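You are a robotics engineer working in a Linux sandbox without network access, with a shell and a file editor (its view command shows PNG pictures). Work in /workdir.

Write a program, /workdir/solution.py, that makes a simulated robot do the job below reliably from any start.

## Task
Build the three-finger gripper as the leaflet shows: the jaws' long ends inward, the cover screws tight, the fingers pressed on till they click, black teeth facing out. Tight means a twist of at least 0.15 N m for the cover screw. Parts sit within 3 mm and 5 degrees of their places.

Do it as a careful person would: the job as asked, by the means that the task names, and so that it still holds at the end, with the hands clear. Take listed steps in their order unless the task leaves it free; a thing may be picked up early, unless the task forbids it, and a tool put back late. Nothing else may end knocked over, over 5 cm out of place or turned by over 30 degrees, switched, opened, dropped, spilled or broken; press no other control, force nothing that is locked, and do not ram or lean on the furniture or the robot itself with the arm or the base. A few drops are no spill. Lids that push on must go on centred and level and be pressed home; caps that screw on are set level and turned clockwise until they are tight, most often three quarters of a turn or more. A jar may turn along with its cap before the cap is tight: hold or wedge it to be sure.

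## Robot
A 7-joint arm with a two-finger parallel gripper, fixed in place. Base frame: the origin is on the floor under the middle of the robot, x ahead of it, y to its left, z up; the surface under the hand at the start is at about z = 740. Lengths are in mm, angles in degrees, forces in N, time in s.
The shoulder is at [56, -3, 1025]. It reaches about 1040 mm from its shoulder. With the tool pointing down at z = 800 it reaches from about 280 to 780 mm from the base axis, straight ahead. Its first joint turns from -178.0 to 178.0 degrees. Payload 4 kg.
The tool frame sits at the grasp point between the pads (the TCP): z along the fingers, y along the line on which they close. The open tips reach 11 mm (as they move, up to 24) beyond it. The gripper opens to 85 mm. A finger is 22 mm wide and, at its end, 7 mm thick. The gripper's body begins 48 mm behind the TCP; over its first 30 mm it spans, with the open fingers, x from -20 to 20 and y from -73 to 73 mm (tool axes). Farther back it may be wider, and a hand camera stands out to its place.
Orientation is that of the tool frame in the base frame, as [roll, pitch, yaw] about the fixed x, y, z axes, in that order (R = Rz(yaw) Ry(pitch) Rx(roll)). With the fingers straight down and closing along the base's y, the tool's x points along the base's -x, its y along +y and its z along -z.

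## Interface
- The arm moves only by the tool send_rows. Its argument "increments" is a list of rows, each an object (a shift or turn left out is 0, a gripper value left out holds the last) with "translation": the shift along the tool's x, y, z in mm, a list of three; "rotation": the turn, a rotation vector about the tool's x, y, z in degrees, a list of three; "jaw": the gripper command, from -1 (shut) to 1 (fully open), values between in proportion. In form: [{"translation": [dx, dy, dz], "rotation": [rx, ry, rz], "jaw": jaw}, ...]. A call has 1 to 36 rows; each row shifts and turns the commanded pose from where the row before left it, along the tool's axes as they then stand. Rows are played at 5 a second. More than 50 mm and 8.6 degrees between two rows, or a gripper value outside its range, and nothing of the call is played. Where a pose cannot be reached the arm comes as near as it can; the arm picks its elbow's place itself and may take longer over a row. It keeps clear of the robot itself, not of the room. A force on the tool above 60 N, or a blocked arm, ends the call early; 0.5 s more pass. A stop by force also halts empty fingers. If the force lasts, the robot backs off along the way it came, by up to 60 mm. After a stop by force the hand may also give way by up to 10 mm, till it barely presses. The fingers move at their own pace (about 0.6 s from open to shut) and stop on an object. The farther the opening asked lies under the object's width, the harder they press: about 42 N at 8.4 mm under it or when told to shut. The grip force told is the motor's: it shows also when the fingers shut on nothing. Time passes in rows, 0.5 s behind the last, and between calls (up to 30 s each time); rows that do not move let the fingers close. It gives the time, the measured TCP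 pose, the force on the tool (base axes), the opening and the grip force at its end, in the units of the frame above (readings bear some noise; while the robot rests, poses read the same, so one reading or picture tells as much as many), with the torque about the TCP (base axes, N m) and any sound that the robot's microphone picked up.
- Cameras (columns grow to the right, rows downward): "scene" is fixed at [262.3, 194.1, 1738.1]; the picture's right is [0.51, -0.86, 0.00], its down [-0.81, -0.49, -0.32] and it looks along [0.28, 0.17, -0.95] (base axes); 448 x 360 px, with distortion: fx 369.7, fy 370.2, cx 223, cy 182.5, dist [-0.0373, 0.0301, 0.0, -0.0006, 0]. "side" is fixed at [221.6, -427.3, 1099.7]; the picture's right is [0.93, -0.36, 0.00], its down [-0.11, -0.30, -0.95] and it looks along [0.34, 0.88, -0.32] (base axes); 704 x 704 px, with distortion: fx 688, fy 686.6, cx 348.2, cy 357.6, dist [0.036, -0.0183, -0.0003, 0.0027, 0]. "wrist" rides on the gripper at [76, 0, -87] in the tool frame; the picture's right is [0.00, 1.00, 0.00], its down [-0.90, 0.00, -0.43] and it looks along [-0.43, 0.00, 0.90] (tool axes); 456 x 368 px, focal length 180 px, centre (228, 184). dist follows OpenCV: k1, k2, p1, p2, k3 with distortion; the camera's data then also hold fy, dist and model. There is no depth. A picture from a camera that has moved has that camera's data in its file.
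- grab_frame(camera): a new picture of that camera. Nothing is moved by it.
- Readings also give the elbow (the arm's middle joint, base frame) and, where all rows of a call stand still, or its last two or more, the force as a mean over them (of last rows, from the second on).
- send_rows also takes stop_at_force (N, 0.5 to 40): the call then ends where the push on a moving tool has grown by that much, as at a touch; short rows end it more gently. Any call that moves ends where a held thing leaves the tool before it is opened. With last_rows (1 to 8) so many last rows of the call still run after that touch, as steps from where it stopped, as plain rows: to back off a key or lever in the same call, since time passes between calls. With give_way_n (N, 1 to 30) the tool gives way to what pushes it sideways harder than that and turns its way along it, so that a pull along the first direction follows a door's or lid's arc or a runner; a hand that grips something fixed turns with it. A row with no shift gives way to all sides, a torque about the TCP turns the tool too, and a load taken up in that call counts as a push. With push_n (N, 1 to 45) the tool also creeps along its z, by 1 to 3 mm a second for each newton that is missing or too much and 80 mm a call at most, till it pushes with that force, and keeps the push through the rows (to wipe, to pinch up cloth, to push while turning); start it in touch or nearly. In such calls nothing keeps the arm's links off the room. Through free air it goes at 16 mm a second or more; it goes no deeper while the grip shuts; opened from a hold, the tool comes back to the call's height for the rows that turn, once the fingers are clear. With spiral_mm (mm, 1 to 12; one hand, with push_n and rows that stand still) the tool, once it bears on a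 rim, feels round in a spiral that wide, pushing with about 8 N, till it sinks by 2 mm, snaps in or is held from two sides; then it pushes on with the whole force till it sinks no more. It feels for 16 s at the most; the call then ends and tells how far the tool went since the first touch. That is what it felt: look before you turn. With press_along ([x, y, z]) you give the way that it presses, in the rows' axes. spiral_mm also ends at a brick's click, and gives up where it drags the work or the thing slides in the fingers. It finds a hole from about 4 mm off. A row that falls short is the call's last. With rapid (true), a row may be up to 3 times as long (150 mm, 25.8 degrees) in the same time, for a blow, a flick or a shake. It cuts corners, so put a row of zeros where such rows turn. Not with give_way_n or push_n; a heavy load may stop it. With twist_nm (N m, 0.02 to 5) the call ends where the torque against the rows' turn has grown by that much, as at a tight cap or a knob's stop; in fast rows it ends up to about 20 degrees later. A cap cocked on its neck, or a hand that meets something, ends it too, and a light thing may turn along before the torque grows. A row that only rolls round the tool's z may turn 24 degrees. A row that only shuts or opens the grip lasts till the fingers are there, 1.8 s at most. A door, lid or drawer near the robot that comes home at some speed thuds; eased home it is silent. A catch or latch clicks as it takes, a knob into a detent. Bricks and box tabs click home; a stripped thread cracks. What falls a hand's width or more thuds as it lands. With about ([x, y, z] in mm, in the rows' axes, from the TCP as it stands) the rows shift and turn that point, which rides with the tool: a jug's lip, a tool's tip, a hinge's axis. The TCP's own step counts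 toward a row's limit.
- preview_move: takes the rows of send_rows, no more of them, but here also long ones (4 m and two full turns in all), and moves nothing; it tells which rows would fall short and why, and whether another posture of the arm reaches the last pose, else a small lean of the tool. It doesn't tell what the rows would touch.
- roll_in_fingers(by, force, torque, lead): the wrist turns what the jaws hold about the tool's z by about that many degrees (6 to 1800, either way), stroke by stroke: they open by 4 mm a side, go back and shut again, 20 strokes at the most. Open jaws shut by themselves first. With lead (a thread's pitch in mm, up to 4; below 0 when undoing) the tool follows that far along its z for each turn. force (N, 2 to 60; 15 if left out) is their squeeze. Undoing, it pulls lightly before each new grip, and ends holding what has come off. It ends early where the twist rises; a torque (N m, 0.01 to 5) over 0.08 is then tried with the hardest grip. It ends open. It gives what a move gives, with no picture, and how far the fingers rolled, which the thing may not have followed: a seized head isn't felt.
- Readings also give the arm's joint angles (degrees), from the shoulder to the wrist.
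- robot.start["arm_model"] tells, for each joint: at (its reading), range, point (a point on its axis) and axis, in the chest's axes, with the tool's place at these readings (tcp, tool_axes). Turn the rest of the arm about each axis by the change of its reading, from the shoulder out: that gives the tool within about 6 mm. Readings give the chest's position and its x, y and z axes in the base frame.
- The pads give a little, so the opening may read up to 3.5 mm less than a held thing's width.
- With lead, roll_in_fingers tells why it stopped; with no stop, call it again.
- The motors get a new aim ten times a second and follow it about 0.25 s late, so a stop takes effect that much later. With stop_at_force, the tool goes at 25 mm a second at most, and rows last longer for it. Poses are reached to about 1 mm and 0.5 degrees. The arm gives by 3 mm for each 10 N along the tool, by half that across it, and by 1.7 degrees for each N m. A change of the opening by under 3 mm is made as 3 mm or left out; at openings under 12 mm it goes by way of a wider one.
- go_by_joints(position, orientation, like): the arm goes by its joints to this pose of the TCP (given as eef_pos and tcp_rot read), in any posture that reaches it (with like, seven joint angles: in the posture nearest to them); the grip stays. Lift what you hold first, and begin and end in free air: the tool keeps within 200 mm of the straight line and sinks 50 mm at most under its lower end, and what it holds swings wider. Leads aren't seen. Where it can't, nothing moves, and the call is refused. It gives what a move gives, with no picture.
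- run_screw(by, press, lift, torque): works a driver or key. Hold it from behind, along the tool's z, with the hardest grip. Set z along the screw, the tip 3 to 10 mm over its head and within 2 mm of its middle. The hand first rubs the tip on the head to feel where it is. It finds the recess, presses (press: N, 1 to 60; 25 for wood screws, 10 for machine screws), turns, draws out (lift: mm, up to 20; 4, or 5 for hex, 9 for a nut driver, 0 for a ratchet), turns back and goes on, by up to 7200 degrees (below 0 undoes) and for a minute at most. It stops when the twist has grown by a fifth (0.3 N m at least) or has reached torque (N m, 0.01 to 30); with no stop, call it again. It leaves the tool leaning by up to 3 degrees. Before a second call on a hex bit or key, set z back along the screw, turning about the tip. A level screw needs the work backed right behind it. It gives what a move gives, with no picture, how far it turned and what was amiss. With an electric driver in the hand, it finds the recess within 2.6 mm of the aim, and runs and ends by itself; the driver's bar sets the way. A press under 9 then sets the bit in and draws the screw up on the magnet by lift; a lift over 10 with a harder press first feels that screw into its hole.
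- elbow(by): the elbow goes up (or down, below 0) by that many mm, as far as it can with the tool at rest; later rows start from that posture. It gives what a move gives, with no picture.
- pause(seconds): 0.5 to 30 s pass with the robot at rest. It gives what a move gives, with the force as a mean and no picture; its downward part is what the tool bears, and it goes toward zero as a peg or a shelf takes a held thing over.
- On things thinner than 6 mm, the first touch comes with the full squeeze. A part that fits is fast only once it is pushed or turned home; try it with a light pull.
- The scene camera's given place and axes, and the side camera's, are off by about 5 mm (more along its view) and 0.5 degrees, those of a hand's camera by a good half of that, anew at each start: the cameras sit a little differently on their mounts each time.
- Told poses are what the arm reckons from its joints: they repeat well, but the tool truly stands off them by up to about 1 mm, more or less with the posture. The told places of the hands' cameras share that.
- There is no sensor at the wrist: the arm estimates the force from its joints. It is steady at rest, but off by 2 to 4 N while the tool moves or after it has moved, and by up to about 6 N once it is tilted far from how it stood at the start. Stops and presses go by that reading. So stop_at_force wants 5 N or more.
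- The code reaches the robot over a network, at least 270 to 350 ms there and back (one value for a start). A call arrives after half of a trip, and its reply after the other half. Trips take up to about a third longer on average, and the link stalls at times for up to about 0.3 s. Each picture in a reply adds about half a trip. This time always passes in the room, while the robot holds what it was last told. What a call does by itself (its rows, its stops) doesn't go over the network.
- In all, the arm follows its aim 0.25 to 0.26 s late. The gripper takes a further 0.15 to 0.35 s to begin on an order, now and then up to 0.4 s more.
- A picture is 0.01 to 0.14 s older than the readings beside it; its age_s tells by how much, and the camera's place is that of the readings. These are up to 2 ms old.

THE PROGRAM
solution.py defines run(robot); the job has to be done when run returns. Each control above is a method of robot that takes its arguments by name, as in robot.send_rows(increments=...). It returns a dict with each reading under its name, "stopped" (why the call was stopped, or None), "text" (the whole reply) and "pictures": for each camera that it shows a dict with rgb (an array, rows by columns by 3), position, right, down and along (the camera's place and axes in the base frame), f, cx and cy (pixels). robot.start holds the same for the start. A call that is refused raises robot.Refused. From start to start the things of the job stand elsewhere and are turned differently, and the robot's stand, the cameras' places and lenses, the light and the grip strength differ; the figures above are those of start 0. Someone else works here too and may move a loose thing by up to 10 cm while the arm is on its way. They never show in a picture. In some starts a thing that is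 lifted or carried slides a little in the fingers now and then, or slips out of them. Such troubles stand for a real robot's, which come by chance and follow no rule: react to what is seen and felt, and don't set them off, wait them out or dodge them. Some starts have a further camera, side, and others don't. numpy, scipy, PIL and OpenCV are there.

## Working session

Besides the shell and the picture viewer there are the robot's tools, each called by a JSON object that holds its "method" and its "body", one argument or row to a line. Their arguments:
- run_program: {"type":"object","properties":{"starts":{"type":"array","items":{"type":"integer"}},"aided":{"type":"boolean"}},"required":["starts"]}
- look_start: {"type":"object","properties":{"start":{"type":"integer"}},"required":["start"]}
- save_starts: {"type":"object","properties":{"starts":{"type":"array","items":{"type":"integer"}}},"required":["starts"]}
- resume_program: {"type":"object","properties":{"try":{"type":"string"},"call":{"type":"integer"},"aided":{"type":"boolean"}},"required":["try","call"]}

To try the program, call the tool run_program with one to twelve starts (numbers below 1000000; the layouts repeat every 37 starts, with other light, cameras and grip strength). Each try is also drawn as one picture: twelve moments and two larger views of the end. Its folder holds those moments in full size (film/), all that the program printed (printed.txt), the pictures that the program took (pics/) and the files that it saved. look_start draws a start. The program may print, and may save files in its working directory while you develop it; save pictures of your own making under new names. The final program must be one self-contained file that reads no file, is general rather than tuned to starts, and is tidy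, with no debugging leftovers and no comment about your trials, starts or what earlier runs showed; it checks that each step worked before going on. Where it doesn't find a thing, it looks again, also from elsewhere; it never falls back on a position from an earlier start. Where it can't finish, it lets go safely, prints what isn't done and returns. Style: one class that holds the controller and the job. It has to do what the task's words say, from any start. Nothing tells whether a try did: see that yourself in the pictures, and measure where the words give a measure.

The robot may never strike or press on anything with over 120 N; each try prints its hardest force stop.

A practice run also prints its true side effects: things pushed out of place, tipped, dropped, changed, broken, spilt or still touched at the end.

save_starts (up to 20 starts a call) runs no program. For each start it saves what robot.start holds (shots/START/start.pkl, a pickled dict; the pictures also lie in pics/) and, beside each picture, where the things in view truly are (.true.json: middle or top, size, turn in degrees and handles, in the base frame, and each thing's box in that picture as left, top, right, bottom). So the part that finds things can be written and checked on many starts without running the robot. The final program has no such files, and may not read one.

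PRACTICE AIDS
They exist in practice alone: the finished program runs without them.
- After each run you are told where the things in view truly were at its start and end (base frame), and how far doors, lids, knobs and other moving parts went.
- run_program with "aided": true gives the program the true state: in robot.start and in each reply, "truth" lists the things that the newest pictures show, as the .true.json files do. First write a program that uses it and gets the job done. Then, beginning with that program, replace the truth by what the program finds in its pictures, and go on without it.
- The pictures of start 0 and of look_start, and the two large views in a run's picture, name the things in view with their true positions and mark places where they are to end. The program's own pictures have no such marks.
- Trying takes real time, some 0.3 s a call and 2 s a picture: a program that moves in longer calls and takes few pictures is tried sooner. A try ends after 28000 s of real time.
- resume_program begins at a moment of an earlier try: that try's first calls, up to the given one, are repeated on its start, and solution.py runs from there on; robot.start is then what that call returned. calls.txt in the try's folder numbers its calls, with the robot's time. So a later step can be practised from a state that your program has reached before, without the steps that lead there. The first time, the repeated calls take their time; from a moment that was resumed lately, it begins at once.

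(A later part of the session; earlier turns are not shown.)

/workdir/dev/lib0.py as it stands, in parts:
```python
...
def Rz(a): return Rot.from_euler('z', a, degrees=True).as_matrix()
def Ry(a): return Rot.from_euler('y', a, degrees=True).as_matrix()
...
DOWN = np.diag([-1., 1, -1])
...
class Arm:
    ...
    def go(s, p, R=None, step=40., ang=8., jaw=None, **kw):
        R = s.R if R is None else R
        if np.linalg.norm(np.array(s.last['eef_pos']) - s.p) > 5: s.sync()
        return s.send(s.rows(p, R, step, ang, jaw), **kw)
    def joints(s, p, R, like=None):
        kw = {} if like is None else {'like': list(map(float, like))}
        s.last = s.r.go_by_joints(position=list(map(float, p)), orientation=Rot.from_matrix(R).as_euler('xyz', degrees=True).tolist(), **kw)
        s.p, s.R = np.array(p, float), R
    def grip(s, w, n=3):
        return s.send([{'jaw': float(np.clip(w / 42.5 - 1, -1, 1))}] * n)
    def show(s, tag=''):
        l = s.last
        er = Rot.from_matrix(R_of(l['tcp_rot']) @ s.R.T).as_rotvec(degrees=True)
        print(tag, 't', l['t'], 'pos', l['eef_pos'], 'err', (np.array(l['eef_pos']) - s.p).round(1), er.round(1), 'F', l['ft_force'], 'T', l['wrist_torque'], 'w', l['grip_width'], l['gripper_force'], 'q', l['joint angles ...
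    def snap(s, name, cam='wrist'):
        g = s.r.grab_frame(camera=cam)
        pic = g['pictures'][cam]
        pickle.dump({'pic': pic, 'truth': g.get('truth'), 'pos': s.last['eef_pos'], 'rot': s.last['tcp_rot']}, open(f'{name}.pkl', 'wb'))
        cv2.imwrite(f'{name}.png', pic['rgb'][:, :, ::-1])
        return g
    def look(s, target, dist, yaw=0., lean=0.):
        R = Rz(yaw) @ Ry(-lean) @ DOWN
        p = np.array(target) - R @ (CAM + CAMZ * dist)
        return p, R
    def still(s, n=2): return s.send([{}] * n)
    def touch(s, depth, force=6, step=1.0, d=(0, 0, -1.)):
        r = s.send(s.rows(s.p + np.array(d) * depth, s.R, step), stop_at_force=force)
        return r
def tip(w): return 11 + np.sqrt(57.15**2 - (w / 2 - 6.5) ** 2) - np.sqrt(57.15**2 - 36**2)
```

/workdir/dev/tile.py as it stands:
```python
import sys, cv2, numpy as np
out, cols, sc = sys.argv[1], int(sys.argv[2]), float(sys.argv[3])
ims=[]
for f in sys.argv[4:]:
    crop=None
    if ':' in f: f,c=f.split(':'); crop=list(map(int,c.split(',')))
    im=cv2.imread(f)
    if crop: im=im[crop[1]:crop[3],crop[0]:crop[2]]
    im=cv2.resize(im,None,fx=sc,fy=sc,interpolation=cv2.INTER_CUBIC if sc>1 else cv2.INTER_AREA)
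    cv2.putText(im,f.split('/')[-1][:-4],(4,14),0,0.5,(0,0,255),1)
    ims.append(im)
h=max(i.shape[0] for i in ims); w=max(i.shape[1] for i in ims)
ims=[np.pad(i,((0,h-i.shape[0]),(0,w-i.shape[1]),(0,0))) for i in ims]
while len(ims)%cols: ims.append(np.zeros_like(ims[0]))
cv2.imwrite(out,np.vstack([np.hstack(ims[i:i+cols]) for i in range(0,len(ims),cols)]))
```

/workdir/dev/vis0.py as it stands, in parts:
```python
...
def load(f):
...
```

{"method": "run_program", "body": {
  "starts": [0],
  "aided": true
}}

```text
start 0: the program ran to its end; ended at 255 s after 150 calls; force stops 0; side effects: none; picture: runs/006_start0/film.png
truly, at the start (base frame, mm): gripper piston middle [459.0, 316.0, 772.0], turned -107.0 degrees; bronze gland ring middle [456.0, 454.0, 744.0], turned -145.0 degrees; wedge cone middle [480.0, 681.0, 747.0], turned -31.0 degrees; gripper cover middle [616.0, 577.0, 750.0], turned -2.0 degrees; base jaw middle [462.0, 225.0, 757.0], turned -91.0 degrees; base jaw middle [359.0, 38.0, 757.0], turned -33.0 degrees; base jaw middle [624.0, 113.0, 757.0], turned -92.0 degrees; gripper finger middle [684.0, 424.0, 750.0], turned -157.0 degrees; cover screw middle [700.0, 142.0, 773.0], turned -90.0 degrees; gripper finger middle [584.0, 205.0, 750.0], turned -93.0 degrees; cover screw middle [700.0, 106.0, 773.0], turned -90.0 degrees; gripper finger middle [678.0, 268.0, 750.0], turned -143.0 degrees; cover screw middle [700.0, 70.0, 773.0], turned -90.0 degrees; yellow t-handle hex key middle [700.0, 8.0, 800.0], turned 180.0 degrees
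truly, at the end (base frame, mm): gripper piston middle [575.0, 300.0, 804.0], turned -107.0 degrees; bronze gland ring middle [575.0, 300.0, 794.0], turned -141.0 degrees; wedge cone middle [480.0, 681.0, 747.0], turned -31.0 degrees; gripper cover middle [616.0, 577.0, 750.0], turned -2.0 degrees; base jaw middle [462.0, 225.0, 757.0], turned -91.0 degrees; base jaw middle [354.0, 40.0, 757.0], turned -33.0 degrees; base jaw middle [624.0, 113.0, 757.0], turned -92.0 degrees; gripper finger middle [684.0, 424.0, 750.0], turned -157.0 degrees; cover screw middle [700.0, 142.0, 773.0], turned -90.0 degrees; gripper finger middle [584.0, 205.0, 750.0], turned -93.0 degrees; cover screw middle [699.0, 106.0, 773.0], turned -74.0 degrees; gripper finger middle [678.0, 268.0, 750.0], turned -143.0 degrees; cover screw middle [700.0, 70.0, 773.0], turned -90.0 degrees; yellow t-handle hex key middle [700.0, 8.0, 800.0], turned 180.0 degrees; gripper leaflet middle [901.0, 362.0, 873.0], turned -89.0 degrees
8, 71.0, -3.2]
key back t 248.7 pos [698.3, 6.8, 862.9] err [-1.7 -1.2 -1.1] [ 0.1 -0.2 -0.3] F [-0.1, 0.9, -0.6] T [-0.07, -0.01, 0.15] w 18.0 41.4 q [-7.7, 55.6, -20.8, 54.3, 17.8, 72.5, -10.2]
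STOP stopped in row 9: the force on the tool changed by as much as was asked; the commanded pose now lies on the row's line, as far along as the tool got
[{'name': 'gripper piston', 'centre': [575.0, 300.0, 804.0], 'size': [49.0, 49.0, 65.0], 'yaw': -107.0, 'tilt': 0, 'foot_top_z': [772.0, 837.0]}, {'name': 'bronze gland ring', 'centre': [575.0, 300.0, 794.0], 'size': [55.0, 55.0, 8.0], 'yaw': -141.0, 'tilt': 1, 'foot_top_z': [789.0, 798.0]}, {'name': 'wedge cone', 'centre': [480.0, 681.0, 747.0], 'size': [38.0, 38.0, 14.0], 'yaw': -31.0, 'tilt': 0, 'foot_top_z': [740.0, 754.0]}, {'name': 'gripper cover', 'centre': [616.0, 577.0, 750.0], 'size': [120.0, 120.0, 20.0], 'yaw': -2.0, 'tilt': 0, 'foot_top_z': [740.0, 760.0]}, {'name': 'base jaw', 'centre': [462.0, 225.0, 757.0], 'size': [39.0, 18.0, 34.0], 'yaw': -91.0, 'tilt': 0, 'foot_top_z': [740.0, 774.0]}, {'name': 'base jaw', 'centre': [354.0, 40.0, 757.0], 'size': [39.0, 18.0, 34.0], 'yaw': -33.0, 'tilt': 0, 'foot_top_z': [740.0, 774.0]}, {'name': 'base jaw', 'centre': [624.0, 113.0, 757.0], 'size': [39.0, 18.0, 34.0], 'yaw': -92.0, 'tilt': 0, 'foot_top_z': [740.0, 774.0]}, {'name': 'gripper finger', 'centre': [684.0, 424.0, 750.0], 'size': [28.0, 22.0, 56.0], 'yaw': -157.0, 'tilt': 93, 'foot_top_z': [738.0, 763.0]}, {'name': 'cover screw', 'centre': [700.0, 142.0, 773.0], 'size': [13.0, 13.0, 22.0], 'yaw': -90.0, 'tilt': 0, 'foot_top_z': [762.0, 784.0]}, {'name': 'gripper finger', 'centre': [584.0, 205.0, 750.0], 'size': [28.0, 22.0, 56.0], 'yaw': -93.0, 'tilt': 93, 'foot_top_z': [738.0, 763.0]}, {'name': 'cover screw', 'centre': [699.0, 106.0, 773.0], 'size': [13.0, 13.0, 22.0], 'yaw': -74.0, 'tilt': 0, 'foot_top_z': [762.0, 784.0]}, {'name': 'gripper finger', 'centre': [678.0, 268.0, 750.0], 'size': [28.0, 22.0, 56.0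], 'yaw': -143.0, 'tilt': 93, 'foot_top_z': [738.0, 763.0]}, {'name': 'cover screw', 'centre': [700.0, 70.0, 773.0], 'size': [13.0, 13.0, 22.0], 'yaw': -90.0, 'tilt': 0, 'foot_top_z': [762.0, 784.0]}, {'name': 'yellow t-handle hex key', 'centre': [700.0, 8.0, 800.0], 'size': [76.0, 18.0, 112.0], 'yaw': 180.0, 'tilt': 0, 'foot_top_z': [744.0, 856.0]}, {'name': 'gripper leaflet', 'centre': [901.0, 362.0, 873.0], 'size': [420.0, 193.0, 265.0], 'yaw': -89.0, 'tilt': 0, 'foot_top_z': [740.0, 1005.0]}]
```

```bash
cd /workdir; R=runs/006_start0; grep -v "^\[{" $R/printed.txt | sed 's/ q \[.*//' | cut -c1-200 | grep -v -E "^(chest|elbow|joint|STOP stopped in row .*: the force on the tool changed)"; python3 dev/tile.py view/a.png 4 1.3 $R/jaw_s0.png:170,380,530,704 $R/jaw_s1.png:170,380,530,704 $R/jaw_s2.png:170,380,530,704 $R/piston_s0.png:170,380,530,704 $R/ring_s0.png:170,330,530,654 $R/screw_s0.png:170,330,530,654 $R/key_s0.png:170,280,530,604 $R/key_s1.png:170,280,530,604
```

```text
before 85 t 10.4 pos [450.0, 99.6, 756.7] err [ 0.  -0.4 -0.3] [-0.  -0.1 -0. ] F [-0.9, 1.0, -0.8] T [-0.2, -0.25, 0.21] w 85.2 0.1
table w85 tip 11.0 t 13.3 pos [450.2, 99.9, 750.8] err [0. 0. 0.] [0. 0. 0.] F [-1.6, 0.0, -0.3] T [-0.07, -0.24, 0.15] w 85.2 0.1
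t: 13.3
eef_pos: [450.2, 99.9, 750.8]
tcp_rot: [179.9, 0.0, 70.0]
ft_force: [-1.6, 0.0, -0.3]
wrist_torque: [-0.07, -0.24, 0.15]
grip_width: 85.2
gripper_force: 0.1
stopped in row 10: the force on the tool changed by as much as was asked; the commanded pose now lies on the row's line, as far along as the tool got
  still t 14.8 pos [450.1, 99.9, 750.8] err [-0.1  0.   0. ] [0. 0. 0.] F [-1.8, 0.0, -0.6] T [-0.06, -0.27, 0.18] w 85.2 0.5
  up t 16.9 pos [449.9, 99.7, 760.6] err [-0.3 -0.2 -0.2] [-0.  -0.1 -0. ] F [-1.4, 0.8, -0.1] T [-0.25, -0.29, 0.03] w 85.2 0.1
before 55 t 21.9 pos [450.1, 100.0, 765.9] err [0.1 0.  0.1] [-0.  -0.1 -0. ] F [-1.0, -0.1, -0.2] T [-0.05, -0.32, 0.25] w 55.3 0.2
table w55 tip 19.8 t 24.8 pos [449.7, 99.3, 760.1] err [0. 0. 0.] [0. 0. 0.] F [-0.8, -0.4, 0.9] T [-0.09, -0.15, 0.17] w 55.3 0.5
  still t 26.1 pos [449.8, 99.5, 760.1] err [0.1 0.2 0. ] [-0.  -0.1 -0. ] F [-0.8, 0.0, 0.6] T [-0.08, -0.15, 0.18] w 55.3 0.3
  up t 28.3 pos [449.6, 99.9, 769.3] err [-0.1  0.6 -0.8] [-0.  -0.1 -0. ] F [-0.6, -0.2, -0.8] T [-0.03, -0.11, 0.0] w 55.3 0.1
before 14 t 33.4 pos [449.6, 100.6, 769.1] err [-0.4  0.6 -0.7] [-0.  -0.1 -0. ] F [-1.6, 0.6, -0.6] T [-0.26, -0.24, 0.24] w 14.5 0.2
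table w14 tip 23.8 t 36.1 pos [450.0, 100.6, 764.3] err [0. 0. 0.] [0. 0. 0.] F [-1.4, -0.5, 0.3] T [-0.1, -0.23, 0.23] w 14.5 0.0
  still t 37.5 pos [450.0, 100.7, 764.3] err [0.  0.1 0. ] [0. 0. 0.] F [-1.4, -0.5, 0.0] T [-0.08, -0.26, 0.23] w 14.5 0.0
  up t 39.7 pos [449.7, 100.5, 773.8] err [-0.3 -0.1 -0.5] [0. 0. 0.] F [-2.1, 0.2, -0.6] T [-0.12, -0.38, 0.01] w 14.5 0.0
top t 50.3 pos [554.0, 337.5, 835.8] err [0. 0. 0.] [0. 0. 0.] F [-1.2, 0.2, 0.4] T [-0.19, -0.09, 0.17] w 0.0 30.7
floor t 59.0 pos [574.5, 301.3, 795.6] err [0. 0. 0.] [0. 0. 0.] F [-1.4, 0.6, 0.0] T [-0.24, -0.2, 0.14] w 0.0 29.9
grip t 68.5 pos [359.0, 37.2, 786.1] err [ 0.  -0.8  0.3] [0.1 0.4 0.2] F [-0.4, 0.4, 0.5] T [-0.12, -0.1, 0.14] w 16.0 41.5
grip t 104.0 pos [458.5, 315.5, 815.5] err [-0.5 -0.5  1.7] [ 0.1  0.2 -0. ] F [-0.6, 0.2, -0.7] T [-0.06, -0.01, 0.13] w 13.6 41.6
piston down t 135.8 pos [574.9, 299.3, 847.3] err [0. 0. 0.] [0. 0. 0.] F [-1.8, 0.2, -1.5] T [-0.15, -0.27, 0.23] w 13.6 41.3
grip t 148.5 pos [456.4, 454.7, 761.2] err [0.4 0.7 0.4] [ 0.  -0.1 -0.2] F [-0.9, 0.4, -0.2] T [-0.13, -0.28, 0.26] w 54.7 41.8
ring down t 178.1 pos [574.9, 300.2, 832.0] err [0. 0. 0.] [0. 0. 0.] F [-1.0, 1.0, 0.0] T [-0.11, -0.19, 0.22] w 54.7 42.0
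t: 180.3
eef_pos: [574.8, 300.2, 832.1]
tcp_rot: [-180.0, -0.1, 60.0]
ft_force: [-1.2, 0.8, -0.4]
mean force: [-1.14, 0.87, -0.45]
wrist_torque: [-0.07, -0.21, 0.23]
grip_width: 64.8
gripper_force: 0.1
grip t 191.8 pos [699.1, 104.6, 800.6] err [-0.9 -1.4 -0.2] [ 0.1 -0.  -0.2] F [-0.3, 0.4, 0.2] T [-0.2, -0.08, 0.23] w 13.3 41.6
grip t 223.8 pos [698.7, 6.2, 860.8] err [-1.3 -1.8 -0.9] [ 0.3 -0.2 -0.3] F [0.4, 0.5, -0.3] T [-0.24, 0.15, 0.15] w 18.0 41.4
key back t 248.7 pos [698.3, 6.8, 862.9] err [-1.7 -1.2 -1.1] [ 0.1 -0.2 -0.3] F [-0.1, 0.9, -0.6] T [-0.07, -0.01, 0.15] w 18.0 41.4
```

View /workdir/view/a.png

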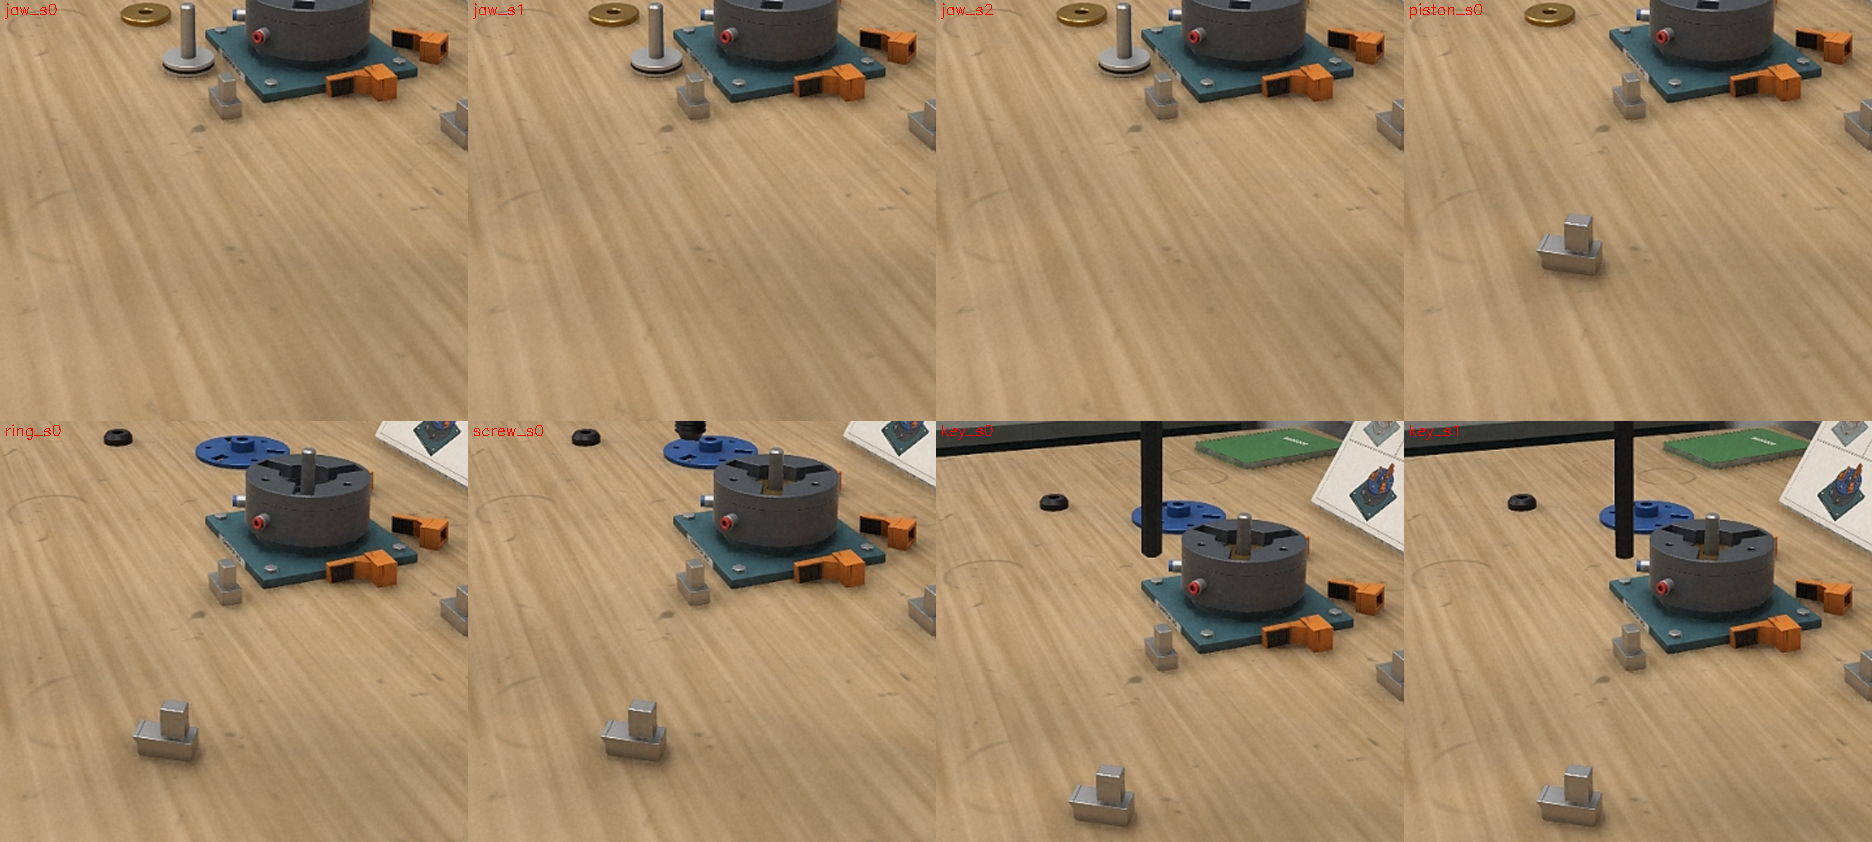

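```bash
cd /workdir; R=runs/006_start0; python3 dev/tile.py view/a.png 4 1.6 $R/jaw_s0.png:200,130,490,390 $R/jaw_s1.png:200,130,490,390 $R/jaw_s2.png:200,130,490,390 $R/piston_s0.png:200,130,490,390 $R/ring_s0.png:200,130,490,390 $R/screw_s0.png:200,130,490,390 $R/key_s0.png:200,70,490,330 $R/key_s1.png:200,70,490,330;  python3 dev/tile.py view/b.png 4 2.6 $(for n in jaw_hand piston_over piston_in piston_done ring_over ring_down ring_done screw_hand; do echo $R/$n.png:138,120,318,300; done)
```

```text
(no output)
```

View /workdir/view/a.png

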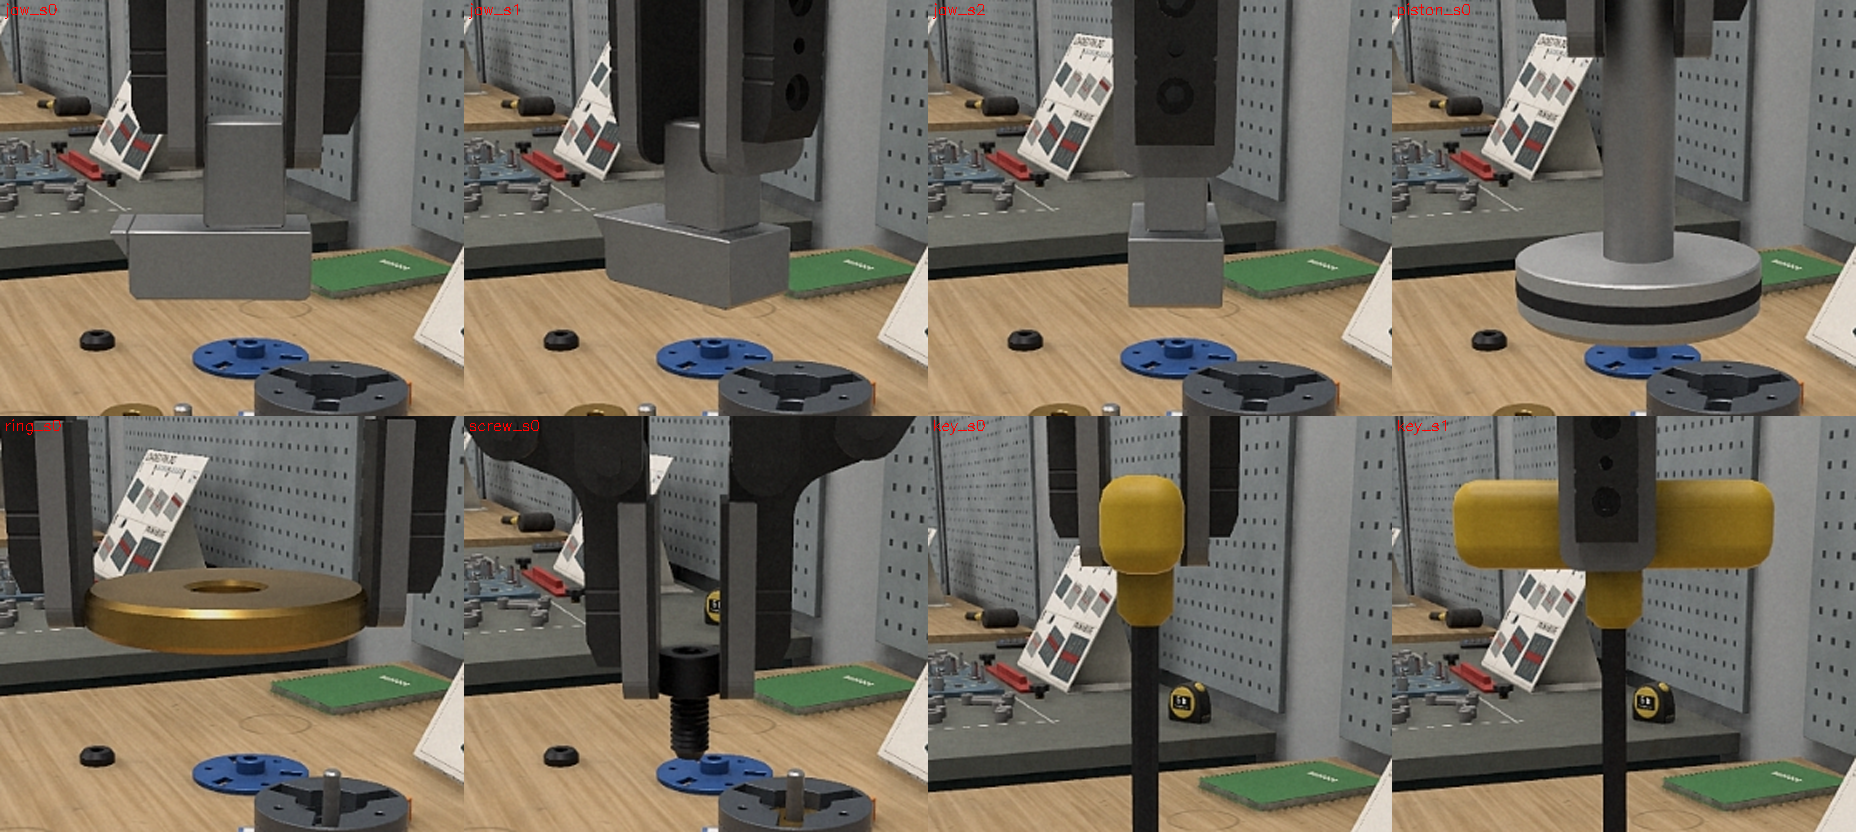

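View /workdir/view/b.png

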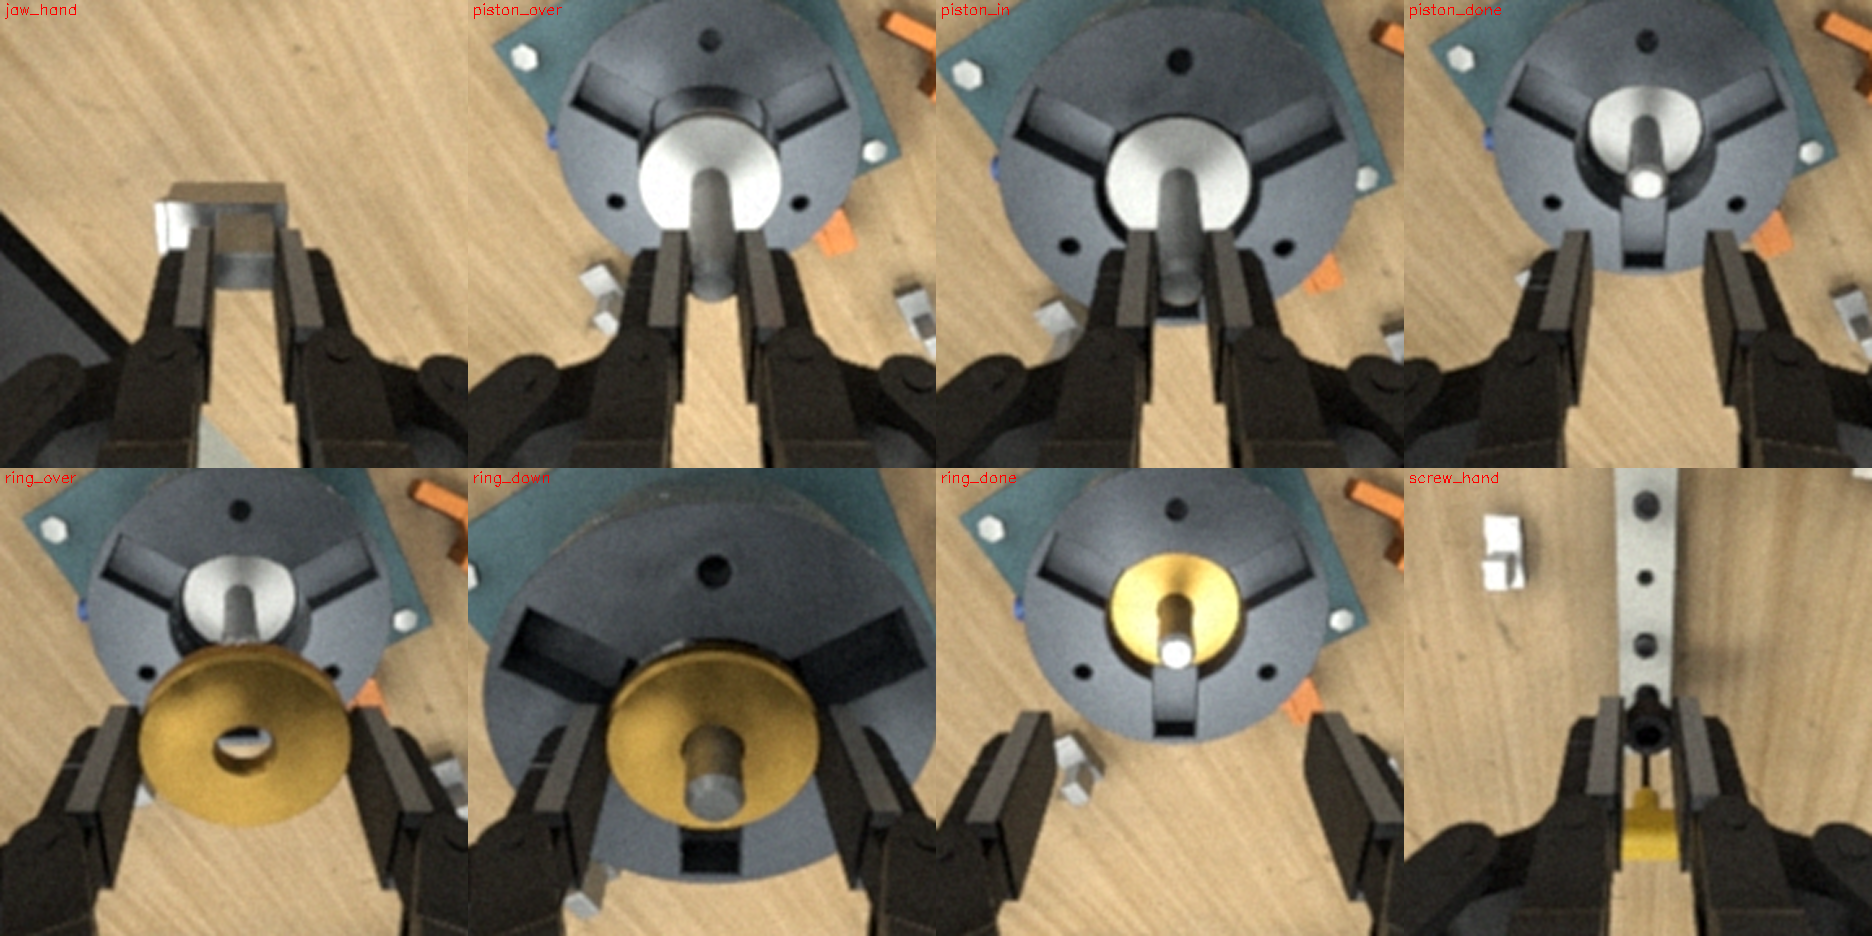

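```bash
cd /workdir; python3 - <<'E'
import pickle, numpy as np
for s in range(37):
    d=pickle.load(open(f'/workdir/shots/{s}/start.pkl','rb')); p=d['pictures']['side']
    S=p['position']+p['along']*p['f']/3
    r=np.hypot(S[0]-60,S[1])
    if r<600: print(s,p['position'],p['f'],S.round(),r.round(),np.degrees(np.arctan2(p['along'][1],p['along'][0])).round(1), np.degrees(np.arcsin(p['along'][2])).round())
E
```

```text
0 [ 221.6 -427.3 1099.7] 688.0 [ 299. -224. 1026.] 328.0 69.2 -19.0
1 [  14.8 -618.4 1095.5] 677.0 [ 147. -442. 1047.] 451.0 53.1 -12.0
3 [  74.  -663.3 1133.5] 700.2 [ 213. -491. 1060.] 514.0 51.3 -18.0
5 [-211.8 -771.5 1252.6] 950.1 [ -18. -539. 1160.] 544.0 50.2 -17.0
6 [  10.5 -825.9 1171. ] 950.1 [ 145. -548. 1101.] 554.0 64.2 -13.0
7 [ -55.3 -857.2 1138. ] 950.1 [  95. -586. 1073.] 587.0 61.0 -12.0
9 [ 173.9 -592.8 1228.7] 686.1 [ 257. -404. 1129.] 450.0 66.1 -26.0
11 [ 245.7 -561.5 1126.7] 604.4 [ 309. -378. 1074.] 452.0 70.9 -15.0
16 [ 178.8 -488.8 1069.4] 666.2 [ 280. -297. 1021.] 369.0 62.3 -13.0
19 [  51.2 -490.  1092.8] 830.8 [ 209. -276. 1016.] 314.0 53.6 -16.0
20 [ 186.1 -494.8 1249.6] 628.7 [ 264. -324. 1156.] 383.0 65.5 -27.0
22 [ 228.9 -544.1 1283.4] 685.9 [ 289. -353. 1174.] 420.0 72.7 -29.0
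23 [-116.6 -506.6 1128.2] 864.2 [  86. -318. 1048.] 319.0 43.0 -16.0
24 [  80.9 -620.9 1210.9] 769.5 [ 205. -423. 1105.] 447.0 57.9 -24.0
25 [-693.8 -255.3 1339.6] 950.1 [-399. -272. 1225.] 534.0 -3.2 -21.0
26 [ 220.5 -624.5 1090.2] 628.8 [ 294. -435. 1039.] 494.0 68.8 -14.0
28 [  75.8 -632.8 1210.4] 836.0 [ 212. -415. 1102.] 442.0 58.0 -23.0
29 [ -34.7 -821.9 1119.6] 905.9 [ 135. -588. 1032.] 593.0 53.9 -17.0
32 [  22.5 -436.  1272.3] 736.8 [ 171. -269. 1170.] 291.0 48.3 -25.0
33 [ -48.5 -831.8 1410.7] 950.1 [  96. -588. 1269.] 589.0 59.3 -27.0
34 [ 231.8 -494.8 1266.8] 920.0 [ 344. -249. 1121.] 378.0 65.4 -28.0
```

```bash
cd /workdir; cat >> dev/lib0.py <<'E'
D = lambda y, lean=0: Rz(y) @ Ry(-lean) @ DOWN
def tr(a, *names):
    for t in a.r.grab_frame(camera='wrist')['truth']:
        if any(n in t['name'] for n in names) and abs(t['centre'][0] - 575) < 70 and abs(t['centre'][1] - 300) < 70: print('   T', t['name'], t['centre'], t['yaw'], t['tilt'], t['foot_top_z'], {k: v for k, v in t.items() if k not in ('name', 'centre', 'yaw', 'tilt', 'foot_top_z', 'size')})
E
cat dev/lib0.py > solution.py; cat >> solution.py <<'E'

def run(robot):
    a = Arm(robot)
    a.joints([450, 200, 950], D(-110), [10, 20, 0, 90, 0, 70, 70])
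    S = np.array([221.6, -427.3, 1099.7]) + 230 * np.array([0.3361, 0.8846, -0.3232])
    def at(xy, z, w): return np.array([*xy, z]) - a.R[:, 2] * tip(w)
    def pick(xy, z, w, R, op=None, nm=None):
        a.go([a.p[0], a.p[1], 880]); 
        a.go(np.array([*xy, 870]) - R[:, 2] * tip(w), R, jaw=(op or w + 20) / 42.5 - 1)
        if nm: a.go(at(xy, z + 50, w)); a.still(); a.snap(nm + '_table')
        a.go(at(xy, z + 20, w)); a.go(at(xy, z, w), step=8); a.grip(0, 2); a.show('grip'); a.go(at(xy, 860, w))
    def display(nm, drop, Rs, off=0):
        back = a.p.copy(), a.R
        a.go([450, 100, 920], Rs[0])
        for i, R in enumerate(Rs):
            a.go(S + [0, 0, drop] + off * np.array([0.3361, 0.8846, -0.3232]), R); a.still(); a.snap(f'{nm}_s{i}', 'side')
        a.go([450, 100, 920], Rs[0])
    H = (575, 300)
    pick((459, 316), 790, 14, D(-120)); a.go(at(H, 875, 14)); a.go(at(H, 828, 14), step=8); a.touch(12, 8); a.grip(30); a.go(at(H, 870, 14))
    pick((456, 454), 741, 55, D(-120)); a.go(at(H, 850, 55)); a.go(at(H, 817, 55), step=8); a.touch(12, 8); a.grip(65); a.go(at(H, 870, 14)); tr(a, 'ring')
    pick((480, 681), 743, 38, D(58 - 180, -16), nm='cone')
    display('cone', 30, [D(-110.8, -16)])
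    a.go(at(H, 860, 38), D(-150, -16)); a.go(at(H, 845, 38)); a.still(); a.snap('cone_over'); a.touch(50, 6, 2); a.show('cone down'); a.snap('cone_down'); a.grip(44); a.go(at(H, 870, 38)); a.still(); a.snap('cone_done'); tr(a, 'cone', 'ring')
    for k, (xy, y, tgt, ty) in enumerate((((359, 38), -33, 0, -180), ((462, 225), -91, 120, -240), ((624, 113), -92, 240, -120))):
        u = lambda d: np.array([np.cos(np.radians(d)), np.sin(np.radians(d))])
        gy = y if k else y - 180
        pick(np.array(xy) + 6.3 * u(y), 761, 12, D(gy), 26, nm=f'jaw{k}')
        P = np.array(H) + 42 * u(tgt)
        a.go(at(P, 850, 12), D(ty)); a.still(); a.snap(f'jaw{k}_over'); a.go(at(P, 837, 12), step=8); a.touch(25, 6, 2); a.show('jaw down'); a.grip(24); a.go(at(P, 870, 12)); a.still(); a.snap(f'jaw{k}_done')
    tr(a, 'jaw')
    pick((616, 577), 750, 30, D(46 - 180, -16), nm='cover')
    display('cover', 10, [D(-110.8, -16), D(-110.8, 30)], 70)
    a.go([420, 50, 900], D(-170, -16)); a.go(at((420, 50), 757, 30)); a.touch(12, 6); a.grip(60); a.go(at((420, 50), 850, 30))
    for i, (y, l) in enumerate(((-170, 0), (-170, -25), (-260, 0), (-80, 0))):
        a.go(*a.look([420, 50, 748], 160, y, l)); a.still(); a.snap(f'cover_v{i}')
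    print([t for t in a.snap('x')['truth'] if 'cover' in t['name']])
    a.go([500, 200, 900], D(-93))
    pick((584, 205 + 18), 744, 28, D(-93 - 90), 50, nm='finger')
    display('finger', 40, [D(-110.8), D(-200.8), D(-200.8, 45), D(-20.8, 45)])
    a.go([480, -80, 900], D(-180)); a.go(at((480, -80), 750, 28)); a.touch(12, 6); a.grip(50); a.go([480, -80, 850])
    for i, (y, l) in enumerate(((-180, 0), (-180, -25), (-270, 0), (-90, 0), (-20, 0))):
        a.go(*a.look([480, -80, 750], 150, y, l)); a.still(); a.snap(f'finger_v{i}')
    print([t for t in a.snap('x')['truth'] if 'finger' in t['name']])
    a.go([480, -80, 950])
E
```

```text
(no output)
```

{"method": "run_program", "body": {
  "starts": [0],
  "aided": true
}}

```text
start 0: the program ran to its end; ended at 291 s after 185 calls; force stops 0; side effects: none; picture: runs/007_start0/film.png
truly, at the start (base frame, mm): gripper piston middle [459.0, 316.0, 772.0], turned -107.0 degrees; bronze gland ring middle [456.0, 454.0, 744.0], turned -145.0 degrees; wedge cone middle [480.0, 681.0, 747.0], turned -31.0 degrees; gripper cover middle [616.0, 577.0, 750.0], turned -2.0 degrees; base jaw middle [462.0, 225.0, 757.0], turned -91.0 degrees; base jaw middle [359.0, 38.0, 757.0], turned -33.0 degrees; base jaw middle [624.0, 113.0, 757.0], turned -92.0 degrees; gripper finger middle [684.0, 424.0, 750.0], turned -157.0 degrees; cover screw middle [700.0, 142.0, 773.0], turned -90.0 degrees; gripper finger middle [584.0, 205.0, 750.0], turned -93.0 degrees; cover screw middle [700.0, 106.0, 773.0], turned -90.0 degrees; gripper finger middle [678.0, 268.0, 750.0], turned -143.0 degrees; cover screw middle [700.0, 70.0, 773.0], turned -90.0 degrees; yellow t-handle hex key middle [700.0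, 8.0, 800.0], turned 180.0 degrees
truly, at the end (base frame, mm): gripper piston middle [575.0, 300.0, 804.0], turned -108.0 degrees; bronze gland ring middle [575.0, 300.0, 794.0], turned -142.0 degrees; wedge cone middle [575.0, 300.0, 804.0], turned -58.0 degrees; gripper cover middle [421.0, 49.0, 750.0], turned -39.0 degrees; base jaw middle [557.0, 331.0, 815.0], turned 120.0 degrees; base jaw middle [611.0, 300.0, 815.0], turned 0.0 degrees; base jaw middle [557.0, 269.0, 815.0], turned -120.0 degrees; gripper finger middle [684.0, 424.0, 750.0], turned -157.0 degrees; cover screw middle [700.0, 142.0, 773.0], turned -90.0 degrees; gripper finger middle [584.0, 205.0, 750.0], turned -93.0 degrees; cover screw middle [700.0, 106.0, 773.0], turned -90.0 degrees; gripper finger middle [678.0, 268.0, 750.0], turned -143.0 degrees; cover screw middle [700.0, 70.0, 773.0], turned -90.0 degrees; yellow t-handle hex key middle [700.0, 8.0, 800.0], turned 180.0 degrees
, 855.6] err [0. 0. 0.] [0. 0. 0.] F [-1.2, 0.3, -1.9] T [-0.12, -0.26, 0.17] w 12.1 41.3 q [54.2, 53.5, 43.3, 68.7, -35.7, 70.8, -71.5]
grip t 149.8 pos [623.4, 107.1, 784.9] err [-0.4  0.4  0.1] [-0.2 -0.1 -0.4] F [-0.8, 0.4, -0.2] T [-0.15, -0.06, 0.19] w 12.1 42.0 q [15.0, 51.0, 8.0, 77.6, -7.6, 51.9, 82.4]
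STOP stopped in row 13: the force on the tool changed by as much as was asked; the commanded pose now lies on the row's line, as far along as the tool got
jaw down t 159.2 pos [553.8, 264.0, 842.9] err [0. 0. 0.] [0. 0. 0.] F [-0.7, 0.5, 1.1] T [0.09, -0.24, 0.15] w 12.1 42.0 q [35.9, 45.1, 14.5, 78.6, -12.2, 58.0, 40.7]
   T base jaw [557.0, 331.0, 815.0] 120.0 0 [798.0, 832.0] {}
   T base jaw [611.0, 300.0, 815.0] 0.0 0 [798.0, 832.0] {}
   T base jaw [557.0, 269.0, 815.0] -120.0 0 [798.0, 832.0] {}
grip t 174.5 pos [611.9, 572.2, 772.0] err [ 0.3 -0.2 -0.2] [ 0.  -0.1  0.4] F [-0.7, 0.8, 0.0] T [-0.14, -0.22, 0.15] w 29.9 41.8 q [49.5, 73.7, 15.8, 30.4, -17.1, 61.0, 5.5]
STOP stopped in row 6: the force on the tool changed by as much as was asked; the commanded pose now lies on the row's line, as far along as the tool got
[{'name': 'gripper cover', 'centre': [421.0, 49.0, 750.0], 'size': [120.0, 120.0, 20.0], 'yaw': -39.0, 'tilt': 0, 'foot_top_z': [740.0, 760.0]}, {'name': 'cover screw', 'centre': [700.0, 142.0, 773.0], 'size': [13.0, 13.0, 22.0], 'yaw': -90.0, 'tilt': 0, 'foot_top_z': [762.0, 784.0]}, {'name': 'cover screw', 'centre': [700.0, 106.0, 773.0], 'size': [13.0, 13.0, 22.0], 'yaw': -90.0, 'tilt': 0, 'foot_top_z': [762.0, 784.0]}, {'name': 'cover screw', 'centre': [700.0, 70.0, 773.0], 'size': [13.0, 13.0, 22.0], 'yaw': -90.0, 'tilt': 0, 'foot_top_z': [762.0, 784.0]}]
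grip t 230.2 pos [418.9, 44.1, 808.5] err [-165.1 -178.9   41.2] [  0.5  -1.4 113.3] F [-0.4, 0.0, -0.3] T [-0.14, 0.04, 0.19] w 0.0 34.0 q [50.1, 94.8, 118.5, 123.0, -78.5, 117.4, -175.4]
STOP stopped in row 11: the force on the tool changed by as much as was asked; the commanded pose now lies on the row's line, as far along as the tool got
[{'name': 'gripper finger', 'centre': [684.0, 424.0, 750.0], 'size': [28.0, 22.0, 56.0], 'yaw': -157.0, 'tilt': 93, 'foot_top_z': [738.0, 763.0]}, {'name': 'gripper finger', 'centre': [584.0, 205.0, 750.0], 'size': [28.0, 22.0, 56.0], 'yaw': -93.0, 'tilt': 93, 'foot_top_z': [738.0, 763.0]}, {'name': 'gripper finger', 'centre': [678.0, 268.0, 750.0], 'size': [28.0, 22.0, 56.0], 'yaw': -143.0, 'tilt': 93, 'foot_top_z': [738.0, 763.0]}]
```

```bash
cd /workdir; R=runs/007_start0; grep -v "^\[{" $R/printed.txt | cut -c1-200 | grep -v -E "^(chest|elbow|joint|STOP stopped in row .*: the force on the tool changed)" | head -16; cat -n $R/calls.txt | sed -n 118,150p | awk '{printf "%s %s %s; ", $2,$3,$5}'; python3 dev/tile.py view/a.png 3 1.5 $R/cone_s0.png:150,180,550,480 $R/cover_s0.png:150,230,550,530 $R/cover_s1.png:150,230,550,530;  python3 dev/tile.py view/b.png 4 2.4 $(for n in cone_table cone_over cone_down cone_done jaw0_over jaw2_done cover_v0 cover_v1; do echo $R/$n.png:133,100,323,280; done); python3 -c "
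import cv2,numpy as np
a=cv2.imread('view/a.png');b=cv2.imread('view/b.png');a=np.pad(a,((0,0),(0,b.shape[1]-a.shape[1]),(0,0)));cv2.imwrite('view/a.png',np.vstack([a,b]))"
```

```text
grip t 12.9 pos [458.7, 316.5, 813.5] err [-0.3  0.5 -0.3] [-0.1  0.2  0.2] F [-1.9, 0.5, -1.3] T [-0.04, -0.42, 0.06] w 13.6 41.0 q [45.9, 42.1, 12.5, 91.7, -11.4, 47.7, 31.3]
grip t 33.5 pos [456.1, 454.1, 760.2] err [ 0.1  0.1 -0.6] [ 0.  -0.1 -0.3] F [-1.6, 0.0, -1.0] T [-0.01, -0.26, 0.22] w 54.7 41.9 q [54.7, 56.5, 11.9, 70.8, -12.2, 53.7, 19.0]
   T bronze gland ring [575.0, 299.0, 794.0] -142.0 1 [789.0, 799.0] {}
grip t 55.9 pos [476.0, 675.4, 764.8] err [-0.7 -0.4  0.3] [ 0.1 -0.1 -0.1] F [-1.5, 1.0, 1.8] T [-0.11, -0.26, -0.02] w 38.1 41.3 q [61.2, 73.6, 12.2, 31.6, -13.1, 59.4, 3.7]
cone down t 79.8 pos [569.3, 296.9, 829.8] err [0. 0. 0.] [0. 0. 0.] F [-1.1, 1.6, 1.7] T [-0.35, -0.23, 0.17] w 38.1 41.3 q [41.0, 41.3, 17.3, 93.2, -21.8, 32.0, 17.9]
   T bronze gland ring [575.0, 300.0, 794.0] -142.0 1 [790.0, 798.0] {}
   T wedge cone [575.0, 300.0, 804.0] -58.0 1 [797.0, 811.0] {}
grip t 96.0 pos [362.8, 34.0, 786.2] err [-1.5 -0.6  1.4] [0.  0.2 0.1] F [-1.7, -0.5, -0.5] T [0.04, -0.38, 0.0] w 12.1 42.2 q [28.2, 31.0, 29.5, 132.9, -37.9, 24.4, 0.0]
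jaw down t 106.3 pos [616.1, 299.5, 843.9] err [0. 0. 0.] [0. 0. 0.] F [-1.1, 0.2, 1.0] T [-0.1, -0.26, 0.13] w 12.1 42.2 q [40.1, 55.9, 29.0, 58.5, -25.2, 71.4, -14.2]
grip t 122.3 pos [462.2, 219.1, 784.3] err [ 0.3  0.4 -0.5] [0.  0.  0.1] F [-0.4, 0.4, -0.2] T [-0.19, -0.11, 0.23] w 12.1 41.8 q [33.0, 40.1, 6.8, 103.6, -7.3, 36.7, 67.2]
jaw down t 133.0 pos [554.1, 336.4, 855.6] err [0. 0. 0.] [0. 0. 0.] F [-1.2, 0.3, -1.9] T [-0.12, -0.26, 0.17] w 12.1 41.3 q [54.2, 53.5, 43.3, 68.7, -35.7, 70.8, -71.5]
grip t 149.8 pos [623.4, 107.1, 784.9] err [-0.4  0.4  0.1] [-0.2 -0.1 -0.4] F [-0.8, 0.4, -0.2] T [-0.15, -0.06, 0.19] w 12.1 42.0 q [15.0, 51.0, 8.0, 77.6, -7.6, 51.9, 82.4]
jaw down t 159.2 pos [553.8, 264.0, 842.9] err [0. 0. 0.] [0. 0. 0.] F [-0.7, 0.5, 1.1] T [0.09, -0.24, 0.15] w 12.1 42.0 q [35.9, 45.1, 14.5, 78.6, -12.2, 58.0, 40.7]
   T base jaw [557.0, 331.0, 815.0] 120.0 0 [798.0, 832.0] {}
   T base jaw [611.0, 300.0, 815.0] 0.0 0 [798.0, 832.0] {}
   T base jaw [557.0, 269.0, 815.0] -120.0 0 [798.0, 832.0] {}
118 187.8 send_rows; 119 189.0 send_rows; 120 189.3 grab_frame; 121 191.8 send_rows; 122 194.3 send_rows; 123 195.9 send_rows; 124 197.8 send_rows; 125 199.6 send_rows; 126 201.1 send_rows; 127 202.5 send_rows; 128 203.7 send_rows; 129 203.9 grab_frame; 130 205.8 send_rows; 131 207.0 send_rows; 132 207.3 grab_frame; 133 210.6 send_rows; 134 211.8 send_rows; 135 212.1 grab_frame; 136 218.3 send_rows; 137 219.4 send_rows; 138 219.7 grab_frame; 139 220.2 grab_frame; 140 221.3 send_rows; 141 222.3 send_rows; 142 223.8 send_rows; 143 224.8 send_rows; 144 226.0 send_rows; 145 226.3 grab_frame; 146 227.4 send_rows; 147 228.4 send_rows; 148 230.2 send_rows; 149 231.2 send_rows; 150 232.2 send_rows; 
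```

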